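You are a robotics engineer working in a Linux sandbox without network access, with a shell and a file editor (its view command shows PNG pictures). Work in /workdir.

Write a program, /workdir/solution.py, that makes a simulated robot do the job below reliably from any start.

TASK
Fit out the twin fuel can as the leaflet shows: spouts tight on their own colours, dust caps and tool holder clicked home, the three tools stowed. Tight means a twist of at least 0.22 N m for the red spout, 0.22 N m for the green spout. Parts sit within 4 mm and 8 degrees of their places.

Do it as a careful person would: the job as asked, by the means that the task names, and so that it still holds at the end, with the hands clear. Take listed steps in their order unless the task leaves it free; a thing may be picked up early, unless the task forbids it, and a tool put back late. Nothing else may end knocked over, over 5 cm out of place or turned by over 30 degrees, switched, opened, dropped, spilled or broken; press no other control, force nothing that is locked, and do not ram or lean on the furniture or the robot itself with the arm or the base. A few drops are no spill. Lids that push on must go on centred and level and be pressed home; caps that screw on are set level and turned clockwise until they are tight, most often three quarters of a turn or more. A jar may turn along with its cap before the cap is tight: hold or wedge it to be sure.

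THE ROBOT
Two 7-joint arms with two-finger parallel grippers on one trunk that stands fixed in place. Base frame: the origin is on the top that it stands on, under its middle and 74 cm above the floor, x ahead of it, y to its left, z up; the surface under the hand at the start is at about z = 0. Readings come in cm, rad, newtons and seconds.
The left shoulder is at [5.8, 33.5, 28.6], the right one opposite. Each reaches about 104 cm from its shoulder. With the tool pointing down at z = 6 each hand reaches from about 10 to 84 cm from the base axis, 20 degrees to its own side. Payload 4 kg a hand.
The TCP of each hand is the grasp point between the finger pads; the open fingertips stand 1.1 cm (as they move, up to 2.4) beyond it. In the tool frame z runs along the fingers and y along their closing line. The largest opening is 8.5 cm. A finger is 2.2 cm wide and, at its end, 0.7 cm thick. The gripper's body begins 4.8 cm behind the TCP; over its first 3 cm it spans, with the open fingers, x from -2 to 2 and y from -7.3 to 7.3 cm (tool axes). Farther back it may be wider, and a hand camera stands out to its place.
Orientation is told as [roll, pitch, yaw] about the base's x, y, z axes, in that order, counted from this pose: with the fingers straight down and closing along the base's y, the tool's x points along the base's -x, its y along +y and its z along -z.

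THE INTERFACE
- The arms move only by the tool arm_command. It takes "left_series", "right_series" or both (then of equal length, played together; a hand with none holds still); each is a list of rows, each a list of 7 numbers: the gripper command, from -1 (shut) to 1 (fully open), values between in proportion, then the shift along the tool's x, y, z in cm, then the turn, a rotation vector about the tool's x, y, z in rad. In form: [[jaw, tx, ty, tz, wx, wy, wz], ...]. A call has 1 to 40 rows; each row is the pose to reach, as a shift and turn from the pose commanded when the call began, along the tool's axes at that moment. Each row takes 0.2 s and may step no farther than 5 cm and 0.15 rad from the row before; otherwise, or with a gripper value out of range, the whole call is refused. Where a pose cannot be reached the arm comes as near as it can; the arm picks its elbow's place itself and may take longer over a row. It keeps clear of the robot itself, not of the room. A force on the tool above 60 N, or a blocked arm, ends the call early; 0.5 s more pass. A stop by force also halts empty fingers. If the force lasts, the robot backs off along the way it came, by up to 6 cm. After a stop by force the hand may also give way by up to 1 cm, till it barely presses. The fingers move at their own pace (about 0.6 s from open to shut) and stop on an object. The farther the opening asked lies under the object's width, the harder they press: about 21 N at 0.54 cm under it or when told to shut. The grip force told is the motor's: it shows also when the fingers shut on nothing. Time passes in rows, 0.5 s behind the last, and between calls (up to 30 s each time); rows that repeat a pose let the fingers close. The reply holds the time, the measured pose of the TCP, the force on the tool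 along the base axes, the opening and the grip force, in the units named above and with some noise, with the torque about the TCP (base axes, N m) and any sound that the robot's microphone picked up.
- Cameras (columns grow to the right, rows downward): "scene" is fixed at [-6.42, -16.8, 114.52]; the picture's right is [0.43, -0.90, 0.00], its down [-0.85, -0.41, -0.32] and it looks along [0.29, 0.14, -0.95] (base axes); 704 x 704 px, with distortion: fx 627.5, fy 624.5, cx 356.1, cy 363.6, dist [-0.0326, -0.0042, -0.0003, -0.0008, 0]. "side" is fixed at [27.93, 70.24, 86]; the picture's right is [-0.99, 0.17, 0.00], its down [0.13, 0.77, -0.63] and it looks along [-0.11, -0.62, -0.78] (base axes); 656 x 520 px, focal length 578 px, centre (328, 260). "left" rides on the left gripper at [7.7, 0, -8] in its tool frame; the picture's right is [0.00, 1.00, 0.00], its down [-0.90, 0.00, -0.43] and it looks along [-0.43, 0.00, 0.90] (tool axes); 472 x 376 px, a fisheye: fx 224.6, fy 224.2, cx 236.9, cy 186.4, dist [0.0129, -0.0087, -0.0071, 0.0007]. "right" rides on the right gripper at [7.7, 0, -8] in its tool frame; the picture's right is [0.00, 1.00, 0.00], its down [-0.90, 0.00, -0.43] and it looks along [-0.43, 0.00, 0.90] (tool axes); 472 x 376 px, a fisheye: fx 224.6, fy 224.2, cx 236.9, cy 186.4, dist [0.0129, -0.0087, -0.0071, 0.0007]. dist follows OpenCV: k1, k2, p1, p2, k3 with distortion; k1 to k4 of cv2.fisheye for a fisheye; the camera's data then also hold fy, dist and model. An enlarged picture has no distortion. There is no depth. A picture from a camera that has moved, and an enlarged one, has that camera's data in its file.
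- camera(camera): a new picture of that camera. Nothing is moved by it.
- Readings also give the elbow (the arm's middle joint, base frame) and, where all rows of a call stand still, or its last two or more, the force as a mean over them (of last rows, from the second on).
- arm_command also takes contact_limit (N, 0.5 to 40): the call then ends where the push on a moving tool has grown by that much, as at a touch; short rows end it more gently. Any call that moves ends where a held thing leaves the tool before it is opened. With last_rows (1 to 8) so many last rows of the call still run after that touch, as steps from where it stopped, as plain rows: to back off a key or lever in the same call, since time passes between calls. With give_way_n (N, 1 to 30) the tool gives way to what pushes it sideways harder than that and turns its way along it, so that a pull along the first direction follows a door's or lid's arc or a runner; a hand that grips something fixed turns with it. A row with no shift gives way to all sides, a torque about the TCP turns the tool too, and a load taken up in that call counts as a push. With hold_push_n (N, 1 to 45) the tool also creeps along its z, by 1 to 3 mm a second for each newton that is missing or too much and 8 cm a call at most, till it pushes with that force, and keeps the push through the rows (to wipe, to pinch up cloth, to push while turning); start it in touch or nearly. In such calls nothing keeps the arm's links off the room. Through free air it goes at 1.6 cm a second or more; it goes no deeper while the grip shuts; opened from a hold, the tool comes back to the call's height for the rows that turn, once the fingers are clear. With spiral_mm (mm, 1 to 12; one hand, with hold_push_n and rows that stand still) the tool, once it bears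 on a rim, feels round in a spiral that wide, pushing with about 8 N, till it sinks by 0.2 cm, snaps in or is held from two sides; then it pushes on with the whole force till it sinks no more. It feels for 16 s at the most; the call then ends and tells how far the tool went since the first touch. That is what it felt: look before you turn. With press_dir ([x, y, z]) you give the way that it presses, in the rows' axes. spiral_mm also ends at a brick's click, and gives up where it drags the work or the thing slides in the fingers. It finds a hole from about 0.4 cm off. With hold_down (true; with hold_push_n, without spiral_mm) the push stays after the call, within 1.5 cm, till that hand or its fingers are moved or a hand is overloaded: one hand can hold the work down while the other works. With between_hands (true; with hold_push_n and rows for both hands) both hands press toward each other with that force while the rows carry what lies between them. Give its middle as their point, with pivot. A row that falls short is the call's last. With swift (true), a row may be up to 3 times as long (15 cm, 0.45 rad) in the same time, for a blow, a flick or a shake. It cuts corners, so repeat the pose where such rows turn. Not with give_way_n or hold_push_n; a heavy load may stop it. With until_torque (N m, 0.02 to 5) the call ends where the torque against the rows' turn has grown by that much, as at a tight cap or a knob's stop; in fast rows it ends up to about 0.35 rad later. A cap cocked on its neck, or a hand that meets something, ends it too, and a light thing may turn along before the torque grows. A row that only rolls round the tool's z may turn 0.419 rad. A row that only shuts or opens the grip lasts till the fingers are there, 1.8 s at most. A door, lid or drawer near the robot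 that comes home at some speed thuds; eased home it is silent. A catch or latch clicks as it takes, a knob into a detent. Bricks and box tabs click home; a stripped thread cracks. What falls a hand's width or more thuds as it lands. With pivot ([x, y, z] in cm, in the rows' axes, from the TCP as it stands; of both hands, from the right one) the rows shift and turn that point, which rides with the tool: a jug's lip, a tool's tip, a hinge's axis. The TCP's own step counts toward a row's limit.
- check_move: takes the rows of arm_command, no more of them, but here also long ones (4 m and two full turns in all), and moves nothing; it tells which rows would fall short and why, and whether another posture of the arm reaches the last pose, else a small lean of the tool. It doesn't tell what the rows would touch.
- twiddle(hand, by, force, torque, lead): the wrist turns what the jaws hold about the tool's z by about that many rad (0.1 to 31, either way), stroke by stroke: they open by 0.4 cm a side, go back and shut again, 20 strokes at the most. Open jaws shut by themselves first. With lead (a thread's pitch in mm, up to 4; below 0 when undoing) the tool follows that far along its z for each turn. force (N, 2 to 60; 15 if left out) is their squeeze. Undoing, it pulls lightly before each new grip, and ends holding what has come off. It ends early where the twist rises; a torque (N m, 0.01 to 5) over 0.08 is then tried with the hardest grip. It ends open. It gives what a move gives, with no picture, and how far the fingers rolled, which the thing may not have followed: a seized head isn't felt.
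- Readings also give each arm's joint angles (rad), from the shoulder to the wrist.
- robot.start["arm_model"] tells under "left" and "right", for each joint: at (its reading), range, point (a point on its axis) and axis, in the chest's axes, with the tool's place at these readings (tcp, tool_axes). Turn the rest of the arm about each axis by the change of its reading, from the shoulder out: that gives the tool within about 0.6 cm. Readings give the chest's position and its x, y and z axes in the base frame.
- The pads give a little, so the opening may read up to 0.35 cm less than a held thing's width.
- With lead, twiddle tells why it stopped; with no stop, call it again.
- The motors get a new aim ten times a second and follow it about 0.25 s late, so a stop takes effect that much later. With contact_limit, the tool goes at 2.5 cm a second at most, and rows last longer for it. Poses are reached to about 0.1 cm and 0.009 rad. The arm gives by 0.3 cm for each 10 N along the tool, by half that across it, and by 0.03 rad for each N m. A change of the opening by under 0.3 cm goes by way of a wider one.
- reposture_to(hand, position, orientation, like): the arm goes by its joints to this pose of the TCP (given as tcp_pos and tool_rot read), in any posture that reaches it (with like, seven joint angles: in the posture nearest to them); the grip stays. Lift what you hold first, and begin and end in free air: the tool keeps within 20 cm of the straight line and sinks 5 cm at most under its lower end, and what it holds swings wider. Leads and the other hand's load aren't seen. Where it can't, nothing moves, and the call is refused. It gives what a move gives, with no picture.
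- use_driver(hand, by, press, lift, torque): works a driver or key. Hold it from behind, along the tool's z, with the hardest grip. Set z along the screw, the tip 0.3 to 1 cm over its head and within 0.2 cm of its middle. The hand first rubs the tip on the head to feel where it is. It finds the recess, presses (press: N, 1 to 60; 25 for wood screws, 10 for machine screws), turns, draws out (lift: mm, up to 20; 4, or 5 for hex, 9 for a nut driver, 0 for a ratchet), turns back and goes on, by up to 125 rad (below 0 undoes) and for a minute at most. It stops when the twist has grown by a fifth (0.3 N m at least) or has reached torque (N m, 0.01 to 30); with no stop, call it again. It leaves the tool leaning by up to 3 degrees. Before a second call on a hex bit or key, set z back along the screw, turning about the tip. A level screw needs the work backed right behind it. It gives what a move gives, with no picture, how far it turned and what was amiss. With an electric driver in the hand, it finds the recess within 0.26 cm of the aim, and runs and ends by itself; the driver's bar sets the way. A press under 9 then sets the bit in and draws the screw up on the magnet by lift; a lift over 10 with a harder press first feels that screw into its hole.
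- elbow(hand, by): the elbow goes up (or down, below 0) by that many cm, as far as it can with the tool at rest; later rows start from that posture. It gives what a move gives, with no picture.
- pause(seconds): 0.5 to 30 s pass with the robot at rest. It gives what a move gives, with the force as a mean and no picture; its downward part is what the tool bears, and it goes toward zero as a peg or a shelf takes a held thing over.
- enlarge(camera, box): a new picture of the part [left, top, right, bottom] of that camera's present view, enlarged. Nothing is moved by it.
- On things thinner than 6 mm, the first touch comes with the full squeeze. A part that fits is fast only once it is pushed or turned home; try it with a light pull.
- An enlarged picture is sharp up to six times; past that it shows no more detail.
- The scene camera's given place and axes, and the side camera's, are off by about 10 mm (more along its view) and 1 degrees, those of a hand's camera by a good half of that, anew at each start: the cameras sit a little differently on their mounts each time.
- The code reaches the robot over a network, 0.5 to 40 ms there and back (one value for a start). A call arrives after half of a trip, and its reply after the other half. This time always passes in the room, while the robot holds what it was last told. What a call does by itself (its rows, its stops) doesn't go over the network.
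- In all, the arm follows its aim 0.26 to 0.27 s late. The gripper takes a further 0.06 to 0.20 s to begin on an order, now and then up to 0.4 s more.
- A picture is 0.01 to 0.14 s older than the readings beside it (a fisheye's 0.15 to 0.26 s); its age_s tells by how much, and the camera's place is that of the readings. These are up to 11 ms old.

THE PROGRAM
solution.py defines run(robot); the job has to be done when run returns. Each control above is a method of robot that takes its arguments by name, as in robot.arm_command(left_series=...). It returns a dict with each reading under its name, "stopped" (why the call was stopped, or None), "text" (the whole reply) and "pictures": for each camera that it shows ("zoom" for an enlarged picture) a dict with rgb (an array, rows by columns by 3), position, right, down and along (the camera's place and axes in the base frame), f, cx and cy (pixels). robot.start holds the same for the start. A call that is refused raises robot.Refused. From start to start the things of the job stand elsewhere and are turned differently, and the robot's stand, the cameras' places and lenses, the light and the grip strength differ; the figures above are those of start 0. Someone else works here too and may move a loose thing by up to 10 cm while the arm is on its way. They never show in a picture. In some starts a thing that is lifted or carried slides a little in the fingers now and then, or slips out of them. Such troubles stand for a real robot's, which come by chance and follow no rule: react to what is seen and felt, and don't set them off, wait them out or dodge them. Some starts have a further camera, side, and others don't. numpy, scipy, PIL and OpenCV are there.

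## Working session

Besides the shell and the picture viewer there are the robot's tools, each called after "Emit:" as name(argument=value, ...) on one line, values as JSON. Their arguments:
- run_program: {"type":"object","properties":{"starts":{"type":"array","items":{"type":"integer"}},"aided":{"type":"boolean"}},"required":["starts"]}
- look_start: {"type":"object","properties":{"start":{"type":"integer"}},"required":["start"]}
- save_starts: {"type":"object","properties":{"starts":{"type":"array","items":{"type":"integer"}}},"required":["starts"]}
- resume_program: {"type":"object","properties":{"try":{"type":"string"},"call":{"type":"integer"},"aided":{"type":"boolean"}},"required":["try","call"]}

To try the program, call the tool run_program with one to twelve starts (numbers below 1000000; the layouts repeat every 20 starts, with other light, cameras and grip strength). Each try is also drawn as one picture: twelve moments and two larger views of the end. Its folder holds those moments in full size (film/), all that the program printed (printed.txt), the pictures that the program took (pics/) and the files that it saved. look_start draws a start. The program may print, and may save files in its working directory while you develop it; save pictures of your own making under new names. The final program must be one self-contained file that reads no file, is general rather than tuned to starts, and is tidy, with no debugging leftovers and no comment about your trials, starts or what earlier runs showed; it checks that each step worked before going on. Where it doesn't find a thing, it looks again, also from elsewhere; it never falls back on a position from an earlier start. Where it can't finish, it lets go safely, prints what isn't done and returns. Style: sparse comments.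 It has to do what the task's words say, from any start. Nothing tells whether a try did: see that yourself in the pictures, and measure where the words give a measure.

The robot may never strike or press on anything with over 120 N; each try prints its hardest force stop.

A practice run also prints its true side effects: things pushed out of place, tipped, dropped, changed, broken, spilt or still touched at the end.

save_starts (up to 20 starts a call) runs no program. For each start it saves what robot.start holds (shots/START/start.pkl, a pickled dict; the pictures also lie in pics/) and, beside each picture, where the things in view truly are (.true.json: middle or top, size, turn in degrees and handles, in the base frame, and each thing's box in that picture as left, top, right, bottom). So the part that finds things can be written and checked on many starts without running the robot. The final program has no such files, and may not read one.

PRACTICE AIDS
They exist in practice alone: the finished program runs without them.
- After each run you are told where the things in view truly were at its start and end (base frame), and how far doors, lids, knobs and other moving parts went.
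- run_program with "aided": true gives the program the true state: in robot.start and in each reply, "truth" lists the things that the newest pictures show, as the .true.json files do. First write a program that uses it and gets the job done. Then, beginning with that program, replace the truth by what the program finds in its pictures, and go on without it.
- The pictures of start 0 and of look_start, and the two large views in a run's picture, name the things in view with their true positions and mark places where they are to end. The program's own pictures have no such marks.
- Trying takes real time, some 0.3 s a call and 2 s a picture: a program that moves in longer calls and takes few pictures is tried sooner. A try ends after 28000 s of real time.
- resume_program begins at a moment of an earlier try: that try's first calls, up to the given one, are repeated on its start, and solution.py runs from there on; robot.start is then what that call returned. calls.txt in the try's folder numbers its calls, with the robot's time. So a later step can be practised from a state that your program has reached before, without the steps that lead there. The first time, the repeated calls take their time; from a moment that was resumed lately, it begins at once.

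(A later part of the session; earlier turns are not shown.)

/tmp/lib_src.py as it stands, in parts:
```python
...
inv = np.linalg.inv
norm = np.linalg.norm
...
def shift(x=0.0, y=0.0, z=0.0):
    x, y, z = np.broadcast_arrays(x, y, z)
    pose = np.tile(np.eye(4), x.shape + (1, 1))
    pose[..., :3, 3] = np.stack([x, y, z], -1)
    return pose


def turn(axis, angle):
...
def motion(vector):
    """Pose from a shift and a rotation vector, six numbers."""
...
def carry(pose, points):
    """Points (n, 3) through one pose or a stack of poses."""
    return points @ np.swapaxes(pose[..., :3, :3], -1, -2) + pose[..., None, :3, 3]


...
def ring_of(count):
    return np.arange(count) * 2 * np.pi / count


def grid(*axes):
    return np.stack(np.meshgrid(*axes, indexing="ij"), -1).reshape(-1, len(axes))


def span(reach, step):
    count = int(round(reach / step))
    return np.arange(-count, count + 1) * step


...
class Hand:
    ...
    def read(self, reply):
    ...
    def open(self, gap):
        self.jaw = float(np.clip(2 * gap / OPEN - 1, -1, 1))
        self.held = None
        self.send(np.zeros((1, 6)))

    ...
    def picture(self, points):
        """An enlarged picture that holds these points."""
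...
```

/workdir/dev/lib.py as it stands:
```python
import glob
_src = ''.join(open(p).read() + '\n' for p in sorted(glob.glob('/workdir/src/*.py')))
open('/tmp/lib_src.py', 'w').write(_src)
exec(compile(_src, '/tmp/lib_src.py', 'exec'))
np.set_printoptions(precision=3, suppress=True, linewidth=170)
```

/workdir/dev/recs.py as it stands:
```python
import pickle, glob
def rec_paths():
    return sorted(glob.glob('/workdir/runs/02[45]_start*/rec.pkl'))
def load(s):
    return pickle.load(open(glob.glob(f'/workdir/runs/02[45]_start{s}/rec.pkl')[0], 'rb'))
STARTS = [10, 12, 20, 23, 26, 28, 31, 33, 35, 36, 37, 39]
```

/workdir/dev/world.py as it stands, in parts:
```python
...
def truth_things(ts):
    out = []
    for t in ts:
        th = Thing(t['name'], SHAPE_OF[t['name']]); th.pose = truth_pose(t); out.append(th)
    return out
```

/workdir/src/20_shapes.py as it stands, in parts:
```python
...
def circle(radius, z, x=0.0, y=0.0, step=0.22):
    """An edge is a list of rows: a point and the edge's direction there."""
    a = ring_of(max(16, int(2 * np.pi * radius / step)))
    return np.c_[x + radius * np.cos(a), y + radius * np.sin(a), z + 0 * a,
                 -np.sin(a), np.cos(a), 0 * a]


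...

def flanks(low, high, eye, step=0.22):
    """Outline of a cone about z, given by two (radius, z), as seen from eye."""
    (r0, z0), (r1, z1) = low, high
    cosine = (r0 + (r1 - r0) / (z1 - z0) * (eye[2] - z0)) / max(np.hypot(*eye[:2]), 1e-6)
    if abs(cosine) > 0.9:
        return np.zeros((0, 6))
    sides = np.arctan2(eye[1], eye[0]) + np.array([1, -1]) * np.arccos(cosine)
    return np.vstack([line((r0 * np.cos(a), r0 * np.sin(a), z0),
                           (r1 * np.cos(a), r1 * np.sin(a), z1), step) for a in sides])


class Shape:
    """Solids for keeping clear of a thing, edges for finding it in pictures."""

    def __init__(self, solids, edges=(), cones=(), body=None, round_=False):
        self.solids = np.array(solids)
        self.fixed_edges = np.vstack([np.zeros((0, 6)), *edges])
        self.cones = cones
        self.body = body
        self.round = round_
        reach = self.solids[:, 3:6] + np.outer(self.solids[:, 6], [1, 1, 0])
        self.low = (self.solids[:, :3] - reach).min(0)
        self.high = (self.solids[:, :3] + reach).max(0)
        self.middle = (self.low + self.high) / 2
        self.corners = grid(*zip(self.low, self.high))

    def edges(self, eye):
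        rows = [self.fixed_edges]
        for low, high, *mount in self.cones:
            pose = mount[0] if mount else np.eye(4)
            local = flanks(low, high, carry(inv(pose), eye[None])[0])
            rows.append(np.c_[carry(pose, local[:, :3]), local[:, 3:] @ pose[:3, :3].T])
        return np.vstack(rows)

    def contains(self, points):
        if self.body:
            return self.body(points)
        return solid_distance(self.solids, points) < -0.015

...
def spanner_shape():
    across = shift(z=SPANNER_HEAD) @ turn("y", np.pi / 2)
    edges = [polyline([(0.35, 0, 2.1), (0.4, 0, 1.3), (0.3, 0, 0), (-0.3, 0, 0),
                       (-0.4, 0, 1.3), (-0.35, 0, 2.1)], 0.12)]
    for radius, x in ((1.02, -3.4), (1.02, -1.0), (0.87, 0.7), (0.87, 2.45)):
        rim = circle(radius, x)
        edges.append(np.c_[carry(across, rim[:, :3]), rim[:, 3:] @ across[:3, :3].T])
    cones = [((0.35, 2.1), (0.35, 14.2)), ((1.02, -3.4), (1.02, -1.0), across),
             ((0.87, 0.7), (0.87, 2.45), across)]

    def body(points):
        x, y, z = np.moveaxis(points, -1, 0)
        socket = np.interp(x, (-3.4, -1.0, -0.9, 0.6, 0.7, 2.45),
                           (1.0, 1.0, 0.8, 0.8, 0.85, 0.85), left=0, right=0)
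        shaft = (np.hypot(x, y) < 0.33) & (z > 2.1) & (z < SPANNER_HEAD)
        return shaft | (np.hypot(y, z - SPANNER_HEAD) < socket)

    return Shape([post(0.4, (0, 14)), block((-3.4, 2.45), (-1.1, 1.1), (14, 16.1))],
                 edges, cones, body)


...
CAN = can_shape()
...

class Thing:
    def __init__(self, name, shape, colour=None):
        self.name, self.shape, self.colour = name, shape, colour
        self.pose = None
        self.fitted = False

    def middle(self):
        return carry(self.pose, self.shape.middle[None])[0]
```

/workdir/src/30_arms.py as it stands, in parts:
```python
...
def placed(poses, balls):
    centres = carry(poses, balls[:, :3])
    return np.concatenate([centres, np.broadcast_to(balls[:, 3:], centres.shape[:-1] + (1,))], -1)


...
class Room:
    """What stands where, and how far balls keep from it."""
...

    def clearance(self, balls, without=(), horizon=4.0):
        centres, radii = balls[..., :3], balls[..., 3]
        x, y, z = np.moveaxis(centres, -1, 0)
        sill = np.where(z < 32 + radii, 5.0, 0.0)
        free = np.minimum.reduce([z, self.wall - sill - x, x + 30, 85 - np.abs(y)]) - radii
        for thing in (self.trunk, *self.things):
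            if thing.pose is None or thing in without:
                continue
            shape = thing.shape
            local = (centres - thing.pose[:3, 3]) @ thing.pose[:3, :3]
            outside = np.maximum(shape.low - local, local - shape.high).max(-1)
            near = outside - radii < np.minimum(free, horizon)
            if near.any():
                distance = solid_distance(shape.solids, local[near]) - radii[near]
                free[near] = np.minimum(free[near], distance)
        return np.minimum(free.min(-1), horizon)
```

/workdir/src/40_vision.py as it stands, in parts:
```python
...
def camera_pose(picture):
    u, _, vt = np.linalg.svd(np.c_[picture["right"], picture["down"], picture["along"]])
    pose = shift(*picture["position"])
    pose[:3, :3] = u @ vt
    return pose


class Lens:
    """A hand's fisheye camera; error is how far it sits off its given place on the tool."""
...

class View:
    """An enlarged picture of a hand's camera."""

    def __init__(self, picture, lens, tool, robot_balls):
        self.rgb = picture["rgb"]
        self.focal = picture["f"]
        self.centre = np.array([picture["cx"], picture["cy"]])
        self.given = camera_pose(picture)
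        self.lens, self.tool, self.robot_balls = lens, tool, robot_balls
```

```bash
cd /workdir && python - <<'EOF'
s = open('src/40_vision.py').read()
head = s[:s.index('class View:')]
new = '''def sample(image, pixels):
    return cv2.remap(image, pixels.astype(np.float32), None, cv2.INTER_LINEAR)


def ramp(value, low, high):
    return np.clip((value - low) / (high - low), 0, 1)


class View:
    """An enlarged picture of a hand's camera."""

    def __init__(self, picture, lens, tool, robot_balls):
        self.image = cv2.GaussianBlur(picture["rgb"].astype(np.float32), (0, 0), 0.7)
        self.size = np.array(self.image.shape[1::-1])
        self.focal = picture["f"]
        self.centre = np.array([picture["cx"], picture["cy"]])
        self.given = camera_pose(picture)
        self.lens, self.tool, self.robot_balls = lens, tool, robot_balls

    def pose(self):
        return self.given @ motion(self.lens.error)

    def eye(self):
        return self.pose()[:3, 3]

    def pixels(self, points, camera=None):
        camera = self.pose() if camera is None else camera
        local = (points - camera[:3, 3]) @ camera[:3, :3]
        return self.centre + self.focal * local[..., :2] / np.maximum(local[..., 2:], 0.5)

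    def inside(self, pixels):
        return ((pixels > 4) & (pixels < self.size - 5)).all(-1)

    def scale(self, points):
        """Pixels to the cm at these points."""
        camera = self.pose()
        return self.focal / np.maximum((points - camera[:3, 3]) @ camera[:3, 2], 0.5)

    def normals(self, poses, rows):
        """Where the rows of an edge lie in the picture, and the direction across them."""
        pixels = self.pixels(carry(poses, rows[:, :3]))
        along = self.pixels(carry(poses, rows[:, :3] + 0.01 * rows[:, 3:])) - pixels
        along /= norm(along, axis=-1, keepdims=True) + 1e-9
        return pixels, along[..., ::-1] * [1, -1]

    def tint(self, colour):
        """How much each pixel looks like the colour, 0 to 1."""
        levels = self.image.reshape(-1, 3)[::7]
        dull = levels[np.ptp(levels, axis=1) < 0.3 * levels.max(1)]
        grey = np.median(dull if len(dull) > 500 else levels, 0) + 1
        red, green, blue = np.moveaxis((self.image + 4) / (grey + 4), -1, 0)
        most, least = np.maximum.reduce([red, green, blue]), np.minimum.reduce([red, green, blue])
        if colour == "red":
            value = ramp(1 - green / red, 0.15, 0.4) * ramp((green - blue) / red, 0.22, 0.12)
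        elif colour == "green":
            value = ramp(1 - np.maximum(red, blue) / green, 0.04, 0.16)
        elif colour == "blue":
            value = ramp(1 - red / blue, 0.15, 0.4) * ramp(1 - green / blue, 0.03, 0.15)
        elif colour == "orange":
            value = ramp(1 - blue / red, 0.3, 0.5) * ramp((green - blue) / red, 0.1, 0.18)
        elif colour == "beige":
            value = ramp(1 - blue / red, 0.08, 0.16) * ramp(green / red, 0.8, 0.88)
        elif colour == "white":
            value = ramp(least, 1.1, 1.5)
        else:
            value = ramp(most, 0.8, 0.45)
        return value.astype(np.float32)

    def open_pixels(self, things):
        """One where neither the robot nor these things are in the picture."""
        mask = np.ones(self.size[::-1], np.float32)
        camera = self.pose()
        hulls = [carry(thing.pose, corners) for thing in things for corners in thing.shape.hulls]
        hulls += [ball[:3] + ball[3] * BALL for ball in self.robot_balls]
        for points in hulls:
            if ((points - camera[:3, 3]) @ camera[:3, 2]).max() > 3:
                pixels = np.clip(self.pixels(points, camera), -3000, 3000)
                cv2.fillConvexPoly(mask, cv2.convexHull(np.rint(pixels).astype(np.int32)), 0)
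        return cv2.erode(mask, np.ones((3, 3)))

    def edge_field(self, blur):
        """Direction of the edges as a doubled angle, of length near one at a clear edge."""
        image = cv2.GaussianBlur(self.image, (0, 0), blur)
        dx, dy = (cv2.Sobel(image, -1, *order) * (blur + 0.5) / 3.2 for order in ((1, 0), (0, 1)))
        xx, yy, xy = ((a * b).mean(-1) for a, b in ((dx, dx), (dy, dy), (dx, dy)))
        return (np.dstack([xx - yy, 2 * xy]) / (xx + yy + 150)[..., None]).astype(np.float32)

    def nearest_edges(self, pixels, normals, reach):
        """How far along each normal an edge lies, and how clear it is."""
        steps = span(reach + 3, 0.5)
        lines = pixels[:, None] + normals[:, None] * steps[:, None]
        along = (normals[:, ::-1] * [1, -1])[:, None]
        strips = np.array([sample(self.image, lines + k * along) for k in (-2, -1, 0, 1, 2)])
        slope = norm(gaussian_filter1d(strips.mean(0), 1.3, axis=1, order=1), axis=2)
        before, here, after = slope[:, :-2], slope[:, 1:-1], slope[:, 2:]
        peak = (here > before) & (here >= after) & (np.abs(steps[1:-1]) <= reach)
        worth = peak * here / (here + 4) * np.exp(-(steps[1:-1] / reach) ** 2)
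        best = np.arange(len(pixels)), worth.argmax(1)
        before, here, after = before[best], here[best], after[best]
        offset = steps[1:-1][best[1]] + 0.25 * (before - after) / (before - 2 * here + after - 1e-6)
        askew = norm(gaussian_filter1d(strips[4] - strips[0], 1.3, axis=1)[:, 1:-1][best], axis=1)
        clear = peak[best] * ramp(here, 0.7, 2.5) * ramp(askew / (8 * here + 1e-6), 0.9, 0.5)
        return np.where(peak[best], offset, 0), clear


# ---------------------------------------------------------------- finding

BALL = np.array([p / norm(p) for p in grid(*[(-1, 0, 1)] * 3) if p.any()])
SIGHT = np.r_[np.arange(0.1, 1.5, 0.08), np.arange(1.5, 6, 0.25), np.arange(6, 30, 0.6)]


def visible_edges(room, thing, pose, view):
    """Rows of the thing's edges that the view would show with the thing at this pose."""
    eye = view.eye()
    rows = thing.edges(carry(inv(pose), eye[None])[0])
    rows = rows[view.inside(view.pixels(carry(pose, rows[:, :3])))]
    points = carry(pose, rows[:, :3])
    length = norm(eye - points, axis=1, keepdims=True)
    rays = (eye - points) / length
    seen = np.abs(((rows[:, 3:] @ pose[:3, :3].T) * rays).sum(1)) < 0.97
    offsets = view.robot_balls[:, :3] - points[:, None]
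    ahead = np.clip((offsets * rays[:, None]).sum(-1), 0, length)
    seen &= (norm(offsets - ahead[..., None] * rays[:, None], axis=-1)
             > view.robot_balls[:, 3] + 0.05).all(1)
    ways = points[:, None] + rays[:, None] * np.minimum(SIGHT, length)[..., None]
    for other in room.placed(thing):
        frame = pose if other is thing else pose @ other.seat if other.on is thing else other.pose
        local = carry(inv(frame), ways)
        near = ((local > other.shape.low) & (local < other.shape.high)).all(-1) & seen[:, None]
        if near.any():
            near[near] = other.shape.contains(local[near])
            seen &= ~near.any(1)
    return rows[seen]


def edge_scores(view, rows, poses, step, mask=1.0):
    """For each pose, the sum of how well the picture's edges agree with the rows."""
    blur = 0.45 * step * np.median(view.scale(carry(poses[len(poses) // 2], rows[:, :3])))
    field = view.edge_field(np.clip(blur, 0.5, 8)) * np.atleast_3d(mask)
    scores = []
    for part in np.array_split(poses, len(poses) // 2000 + 1):
        pixels, normals = view.normals(part, rows)
        x, y = np.moveaxis(normals, -1, 0)
        values = sample(field, pixels)
        scores.append((values[..., 0] * (x * x - y * y) + values[..., 1] * 2 * x * y).sum(1))
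    return np.concatenate(scores)


def search(room, thing, views, pose, reach, step, turns=(0.0,), lifts=(0.0,)):
    """The pose near the given one, shifted and turned on the level, that the edges favour."""
    middle = carry(pose, thing.shape.middle[None])[0]
    x, y, z, yaw = grid(span(reach, step), span(reach, step), lifts, turns).T
    poses = shift(*(middle + np.c_[x, y, z]).T) @ turn("z", yaw) @ shift(*-middle) @ pose
    scores = np.zeros(len(poses))
    for view in views:
        rows = visible_edges(room, thing, pose, view)
        if len(rows) > 5:
            every = len(rows) // 120 + 1
            scores += every * edge_scores(view, rows[::every], poses, step)
    return poses[(scores - 1e-3 * np.hypot(x, y)).argmax()]


class Fit:
    """A thing's pose drawn onto the edges in the views.

    spread is how far each of the six numbers of a motion in frame may stray. support tells
    which share of the edges was found where expected; doubt is what stays unsure of the six.
    """

    def __init__(self, room, thing, views, pose, frame, spread, reach=0.35, lens=None, hints=()):
        self.views, self.start, self.frame, self.lens = views, pose, frame, lens
        self.spread = np.r_[spread, np.repeat([1.0, 0.015], 3) if lens else []]
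        self.values = np.r_[np.zeros(6), lens.error if lens else []]
        self.pose = pose
        if hints:
            self.solve([self.hinted(room, thing, *pair) for pair in zip(views, hints)])
        for share in (1, 0.7, 0.5, 0.35, 0.2, 0.15):
            if share in (1, 0.35):
                rows = [visible_edges(room, thing, self.pose, view) for view in views]
            self.solve([self.matched(*pair, share * reach) for pair in zip(views, rows)])
        matches = [self.matched(*pair, 0.06) for pair in zip(views, rows)]
        self.count = sum(map(len, rows))
        self.support = sum(match[-1].sum() for match in matches) / (self.count + 10)

    def hinted(self, room, thing, view, pose):
        rows = visible_edges(room, thing, pose, view)
        pixels, normals = view.normals(pose, rows)
        return view, rows, pixels, normals, np.full(len(rows), 8.0), np.ones(len(rows))

    def matched(self, view, rows, reach):
        pixels, normals = view.normals(self.pose, rows)
        if not len(rows):
            return view, rows, pixels, normals, np.ones(0), np.ones(0)
        scale = np.median(view.scale(carry(self.pose, rows[:, :3])))
        offset, clear = view.nearest_edges(pixels, normals, np.clip(reach * scale, 1.5, 30))
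        noise = np.full(len(rows), np.hypot(0.4, (0.01 + 0.15 * reach) * scale))
        return view, rows, pixels + offset[:, None] * normals, normals, noise, clear

    def pose_at(self, values):
        return self.frame @ motion(values[:6]) @ inv(self.frame) @ self.start

    def misses(self, matches, values):
        pose, result = self.pose_at(values), []
        for view, rows, pixels, normals, noise, _ in matches:
            camera = view.given @ motion(values[6:] if view.lens is self.lens else view.lens.error)
            miss = view.pixels(carry(pose, rows[:, :3]), camera) - pixels
            result.append((miss * normals).sum(1) / noise)
        return np.concatenate(result)

    def solve(self, matches):
        clear = np.concatenate([match[-1] for match in matches])
        misses = self.misses(matches, self.values)
        slopes = np.array([self.misses(matches, self.values + nudge) - misses
                           for nudge in 1e-4 * np.eye(len(self.values))]).T / 1e-4
        change = np.zeros(len(self.values))
        for width in (9, 4, 2, 2):
            weighted = slopes.T * 0.25 * clear / (1 + (misses + slopes @ change) ** 2 / width) ** 1.5
            normal = weighted @ slopes + np.diag(self.spread ** -2.0)
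            change = -np.linalg.solve(normal, weighted @ misses + self.values / self.spread ** 2)
        self.values = self.values + change
        self.doubt = np.sqrt(np.diag(inv(normal)))[:6]
        self.pose = self.pose_at(self.values)
        if self.lens:
            self.lens.error = self.values[6:]


CELL = 0.4
FIELD_CORNER, FIELD_SIZE = np.array([-8.0, -62.0]), (220, 310)


class Hull:
    """Where in space wide views agree on a colour, layer by layer."""

    def __init__(self, views, hiding):
        self.views = views
        self.masks = [view.open_pixels(hiding) for view in views]
        self.tints, self.layers = {}, {}

    def layer(self, colour, z):
        """Agreement and the number of views for each cell at this height."""
        if colour not in self.tints:
            self.tints[colour] = [np.dstack([view.tint(colour) * mask, mask])
                                  for view, mask in zip(self.views, self.masks)]
        if (colour, z) not in self.layers:
            cells = grid(range(FIELD_SIZE[0]), range(FIELD_SIZE[1])) * CELL + FIELD_CORNER
            points = np.c_[cells, np.full(len(cells), z)].reshape(*FIELD_SIZE, 3)
            tinted, count = np.moveaxis(sum(sample(tint, view.pixels(points)) for view, tint
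                                            in zip(self.views, self.tints[colour])), -1, 0)
            self.layers[colour, z] = ((tinted / (count + 0.2)) ** 2, np.minimum(count, 2))
        return self.layers[colour, z]

    def scores(self, coats, pose):
        """How well the coats, pairs of a colour and a shape, fit the pose shifted to each cell."""
        total = np.zeros((4, *FIELD_SIZE), np.float32)
        for colour, shape in coats:
            corners = carry(pose, shape.corners)
            axis = span(np.abs(corners[:, :2]).max() + 1.2, CELL)
            low, high = corners[:, 2].min(), corners[:, 2].max()
            count = int(np.clip((high - low) / 0.7, 1, 5))
            for z in np.round(low + (np.arange(count) + 0.5) / count * (high - low), 1):
                points = carry(inv(pose), grid(axis, axis, [z]))
                inner = shape.contains(points).reshape(len(axis), -1).astype(np.float32)
                outer = cv2.dilate(inner, np.ones((5, 5))) - inner
                agreed, seen = self.layer(colour, z)
                total += [cv2.filter2D(image, -1, kernel, borderType=cv2.BORDER_CONSTANT)
                          for kernel in (inner, outer) for image in (agreed * seen, seen + 0.1)]
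        return total[0] / (total[1] + 1) - total[2] / (total[3] + 1)

    def candidates(self, coats, poses, count):
        """The best few places, each with its score."""
        scores = np.array([self.scores(coats, pose) for pose in poses])
        best, found = scores.max(0), []
        for _ in range(count):
            i, j = np.unravel_index(best.argmax(), best.shape)
            x, y = FIELD_CORNER + CELL * np.array([i, j])
            found.append((best[i, j], shift(x, y) @ poses[scores[:, i, j].argmax()]))
            cv2.circle(best, (int(j), int(i)), 6, -1.0, -1)
        return found
'''
open('src/40_vision.py','w').write(head + new)

s = open('src/20_shapes.py').read()
s = s.replace('''        self.corners = grid(*zip(self.low, self.high))
''','''        self.corners = grid(*zip(self.low, self.high))
        self.hulls = [hull_of(solid) for solid in self.solids]
''')
s = s.replace('''class Shape:
''','''def hull_of(solid):
    rim = solid[6] * np.c_[np.cos(ring_of(12)), np.sin(ring_of(12)), np.zeros(12)]
    return (solid[:3] + solid[3:6] * grid(*[(-1, 1)] * 3)[:, None] + rim).reshape(-1, 3)


class Shape:
''')
s = s[:s.index('class Thing:')] + '''class Thing:
    """Something on the table; once fitted it has a seat on another thing and goes with that."""

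    def __init__(self, name, shape, colour=None):
        self.name, self.shape, self.colour = name, shape, colour
        self.pose = self.on = self.seat = None
        self.riders = []

    def middle(self):
        return carry(self.pose, self.shape.middle[None])[0]

    def edges(self, eye):
        rows = [self.shape.edges(eye)]
        for rider in self.riders:
            rows.append(carry_edges(rider.seat, rider.edges(carry(inv(rider.seat), eye[None])[0])))
        return np.vstack(rows)
'''
s = s.replace('''            rows.append(np.c_[carry(pose, local[:, :3]), local[:, 3:] @ pose[:3, :3].T])
''','''            rows.append(carry_edges(pose, local))
''')
s = s.replace('''        rim = circle(radius, x)
        edges.append(np.c_[carry(across, rim[:, :3]), rim[:, 3:] @ across[:3, :3].T])
''','''        edges.append(carry_edges(across, circle(radius, x)))
''')
s = s.replace('''def flanks(''','''def carry_edges(pose, rows):
    return np.c_[carry(pose, rows[:, :3]), rows[:, 3:] @ pose[:3, :3].T]


def flanks(''')
open('src/20_shapes.py','w').write(s)
s = open('src/30_arms.py').read()
s = s.replace('''    def clearance(self, balls, without=(), horizon=4.0):''','''    def placed(self, *also):
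        return [thing for thing in (self.trunk, *self.things) if thing.pose is not None or thing in also]

    def clearance(self, balls, without=(), horizon=4.0):''')
open('src/30_arms.py','w').write(s)
EOF
cat > dev/vis.py <<'EOF'
from lib import *
from recs import *
import time, sys
exec(open('/workdir/dev/world.py').read())
def views_of(r):
    lens = {}
    for k, d in r['lens'].items():
        l = Lens.__new__(Lens); l.__dict__.update(d); l.error = np.zeros(6); lens[k] = l
    out = []
    for v in r['views']:
        G = v['given']
        p = dict(rgb=v['rgb'], f=v['f'], cx=v['c'][0], cy=v['c'][1], position=G[:3, 3], right=G[:3, 0], down=G[:3, 1], along=G[:3, 2])
        w = View(p, lens[v['hand']], v['tool'], v['balls']); w.tag, w.hand, w.rgb = v['tag'], v['hand'], v['rgb']; out.append(w)
    return lens, out
def draw(view, items, up=1, crop=None):
    im = cv2.resize(np.ascontiguousarray(getattr(view, 'rgb', view.image.astype('u1'))[:, :, ::-1]), None, fx=up, fy=up, interpolation=cv2.INTER_CUBIC)
    for pose, rows in items:
        for u, v in (view.pixels(carry(pose, rows[:, :3])) + 0.5) * up - 0.5:
            if abs(u) < 5000 and abs(v) < 5000: cv2.circle(im, (int(round(u * 16)), int(round(v * 16))), 12, (0, 255, 255), -1, cv2.LINE_AA, 4)
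    return im
def sheet(ims, cols, size=400, out='/tmp/m.png'):
    ims = [cv2.resize(i, (size, size), interpolation=cv2.INTER_AREA) for i in ims]
    while len(ims) % cols: ims.append(ims[0] * 0)
    cv2.imwrite(out, np.vstack([np.hstack(ims[i:i + cols]) for i in range(0, len(ims), cols)]))
def yaw_of(p): return np.degrees(np.arctan2(p[1, 0], p[0, 0]))
EOF
cat > dev/t1.py <<'EOF'
from vis import *
RED, GREEN = Shape([CAN.solids[0]]), Shape([CAN.solids[1]])
cal = {}
for s in STARTS:
    r = load(s); lens, V = views_of(r); T = truth_things(r['truth']); C = [t for t in T if t.shape is CAN][0].pose
    can = Thing('can', CAN); room = Room([can]); t0 = time.time()
    S = [v for v in V if v.tag == 'survey']
    (sc, pose), (sc2, _) = Hull(S, [room.trunk]).candidates([('red', RED), ('green', GREEN)], turn('z', ring_of(36)), 2)
    print(s, 'hull %.2f %.2f' % (sc, sc2), (pose - C)[:2, 3], '%.1f' % (yaw_of(inv(C) @ pose)), '%.1fs' % (time.time() - t0))
    for h in ('left', 'right'):
        W = [v for v in V if v.tag == 'can' and v.hand == h]; t0 = time.time()
        hints = [search(room, can, [v], pose, 3, 0.25, span(0.14, 0.02)) for v in W]
        f = Fit(room, can, W, pose, pose, [3, 3, 1e-3, 1e-4, 1e-4, 0.3], 0.5, lens[h], hints)
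        f = Fit(room, can, W, f.pose, f.pose, [3, 3, 1e-3, 1e-4, 1e-4, 0.3], 0.25, lens[h])
        print('   ', h, len(W), 'sup %.2f n %d' % (f.support, f.count), (f.pose - C)[:2, 3], '%.2f' % yaw_of(inv(C) @ f.pose), lens[h].error, '%.1fs' % (time.time() - t0))
        cal[s, h] = lens[h].error, f.pose
pickle.dump(cal, open('/tmp/cal.pkl', 'wb'))
EOF
cd dev && python t1.py
```

```text
10 hull 0.36 0.31 [-6.396  5.813] -75.0 11.9s
    left 5 sup 0.60 n 1538 [-9.381  4.594] -65.07 [ 0.537 -0.271 -0.565  0.007  0.014 -0.038] 4.5s
    right 5 sup 0.64 n 1422 [-9.095  4.65 ] -66.34 [-0.007 -0.055  1.324  0.     0.006  0.   ] 4.2s
12 hull 0.31 0.26 [-1.301 -0.052] 3.0 13.0s
    left 5 sup 0.91 n 2362 [0.014 0.15 ] -0.24 [-0.101  0.265 -0.515 -0.008  0.01   0.003] 5.0s
    right 5 sup 0.88 n 2363 [-0.1    0.048] 0.14 [ 0.117  0.513  0.157  0.005 -0.002 -0.006] 6.9s
20 hull 0.30 0.27 [-1.5    0.083] -1.0 16.2s
    left 4 sup 0.86 n 1941 [-0.124 -0.071] -2.21 [-0.597 -0.074 -1.143 -0.012  0.005  0.034] 4.4s
    right 4 sup 0.90 n 1910 [-0.092 -0.087] -0.08 [-0.119 -0.086 -0.169 -0.003  0.006 -0.002] 5.2s
23 hull 0.28 0.22 [-1.194 -0.677] -5.0 23.0s
    left 4 sup 0.89 n 1820 [ 0.071 -0.   ] 0.34 [-0.666  0.176  0.573 -0.008  0.017 -0.012] 5.1s
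    right 4 sup 0.83 n 1817 [ 0.183 -0.002] 1.10 [ 0.163  0.471  0.494  0.    -0.001 -0.017] 5.0s
26 hull 0.27 0.27 [-5.059  7.334] 85.0 14.3s
    left 4 sup 0.53 n 1555 [-4.374 10.405] 76.01 [-0.342 -0.23   0.612  0.002  0.003  0.003] 4.9s
    right 4 sup 0.30 n 1548 [-7.93   7.817] 83.31 [-2.503  2.565 -0.618 -0.027  0.078  0.041] 5.9s
28 hull 0.34 0.28 [-1.218 -1.169] -7.0 12.2s
    left 4 sup 0.89 n 1875 [0.101 0.089] -0.93 [-0.686  0.023 -0.381 -0.001 -0.005 -0.002] 3.8s
    right 4 sup 0.77 n 1887 [-0.144 -0.049] -0.45 [-0.125  0.257 -0.547 -0.011 -0.012  0.005] 4.1s
31 hull 0.28 0.26 [5.801 8.465] 88.0 13.5s
    left 4 sup 0.56 n 1321 [8.526 8.743] 84.15 [ 0.037 -0.737 -0.126 -0.005  0.017  0.005] 3.9s
    right 4 sup 0.55 n 1267 [ 8.471 10.471] 93.72 [-0.456 -0.186 -0.486  0.014  0.008 -0.003] 3.7s
33 hull 0.34 0.28 [-1.101  0.665] 2.0 15.3s
    left 4 sup 0.78 n 1848 [0.012 0.068] -2.55 [ 0.359  0.402 -0.874  0.022 -0.021  0.028] 4.2s
    right 4 sup 0.92 n 1832 [0.111 0.027] -0.44 [-0.698  0.477  0.993 -0.005  0.001  0.005] 4.2s
35 hull 0.29 0.27 [-5.5    9.183] -91.0 12.2s
    left 4 sup 0.39 n 1403 [-9.324  8.246] -86.38 [ 0.691  0.464 -0.393  0.028  0.019 -0.007] 4.0s
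    right 4 sup 0.15 n 1553 [-6.794  9.207] -84.89 [-2.268  0.821  0.682  0.026  0.022 -0.002] 3.6s
36 hull 0.27 0.26 [-0.596  0.013] -5.0 12.6s
    left 4 sup 0.78 n 1932 [ 0.076 -0.17 ] -2.91 [0.63  0.49  1.015 0.006 0.001 0.048] 3.7s
    right 4 sup 0.83 n 1919 [0.059 0.069] -0.94 [ 0.736  0.601 -0.311  0.001 -0.011  0.001] 3.6s
37 hull 0.31 0.29 [0.201 0.148] -3.0 11.8s
    left 4 sup 0.87 n 1913 [-0.009 -0.035] -0.29 [-0.289  0.029 -0.125  0.003 -0.001  0.004] 3.0s
    right 4 sup 0.91 n 1911 [-0.009 -0.051] 0.15 [-0.055 -0.162  0.226  0.014  0.001  0.001] 2.9s
39 hull 0.26 0.25 [-0.782 -0.891] -1.0 10.8s
    left 4 sup 0.88 n 1949 [-0.059  0.077] 0.55 [ 0.687  0.453  1.215 -0.011 -0.008 -0.018] 3.4s
    right 4 sup 0.74 n 1881 [-0.31  -0.036] 1.18 [ 0.312 -0.667 -0.752 -0.018 -0.003 -0.019] 3.2s
```

```bash
cd /workdir/dev && cat > t2.py <<'EOF'
from vis import *
ims = []
for s in (26, 35):
    r = load(s); lens, V = views_of(r); can = Thing('can', CAN); room = Room([can])
    S = [v for v in V if v.tag == 'survey']; t0 = time.time()
    H = Hull(S, [room.trunk]); print(time.time() - t0)
    for z in (1, 8, 15.5):
        t0 = time.time(); a = H.layer('red', z)[0]; b = H.layer('green', z)[0]; print(time.time() - t0)
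        ims.append((np.dstack([0 * a, b, a])[::-1, ::-1] * 255).astype('u1'))
    ims.append((H.layer('red', 15.5)[1][::-1, ::-1, None] * [100, 100, 100]).astype('u1'))
cv2.imwrite('/tmp/m.png', np.vstack([np.hstack(ims[:4]), np.hstack(ims[4:])]))
EOF
python t2.py
```

```text
0.0427858829498291
0.6039383411407471
0.17072844505310059
0.17428827285766602
0.056287288665771484
0.5338513851165771
0.1550281047821045
0.1589488983154297
```

View /tmp/m.png

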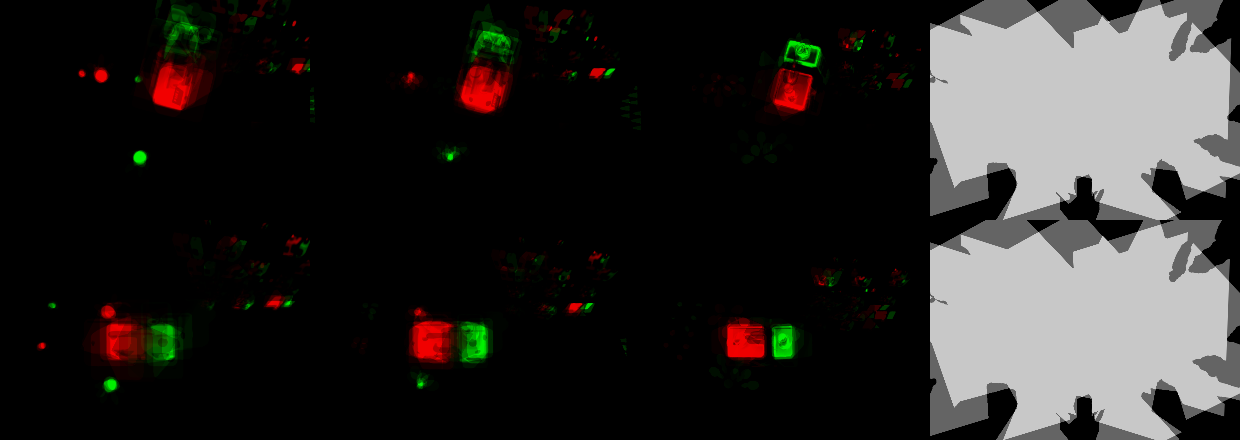

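```bash
cd /workdir/dev && cat > t2.py <<'EOF'
from vis import *
ims = []
s, h = 36, 'left'
r = load(s); lens, V = views_of(r); can = Thing('can', CAN); room = Room([can])
T = truth_things(r['truth']); C = [t for t in T if t.shape is CAN][0].pose
W = [v for v in V if v.tag == 'can' and v.hand == h]
pose = shift(-0.6, 0) @ C @ turn('z', -0.087)
hints = [search(room, can, [v], pose, 3, 0.25, span(0.14, 0.02)) for v in W]
print([((p - C)[:2, 3], yaw_of(inv(C) @ p)) for p in hints])
ims = [draw(v, [(p, visible_edges(room, can, p, v))]) for v, p in zip(W, hints)]
f = Fit(room, can, W, pose, pose, [3, 3, 1e-3, 1e-4, 1e-4, 0.3], 0.5, lens[h], hints)
print(f.values, f.support)
ims += [draw(v, [(f.pose, visible_edges(room, can, f.pose, v))]) for v in W]
sheet(ims, 4, 472)
EOF
python t2.py
```

```text
[(array([1.397, 0.326]), np.float64(-0.4010704565915757)), (array([1.398, 0.057]), np.float64(-1.5469860468532226)), (array([ 0.4  , -1.981]), np.float64(-3.838817227376515)), (array([ 0.397, -1.424]), np.float64(-0.4010704565915757))]
[ 0.202  0.688 -0.     0.     0.     0.038  0.733  0.56   0.932  0.006 -0.     0.041] 0.75183254
```

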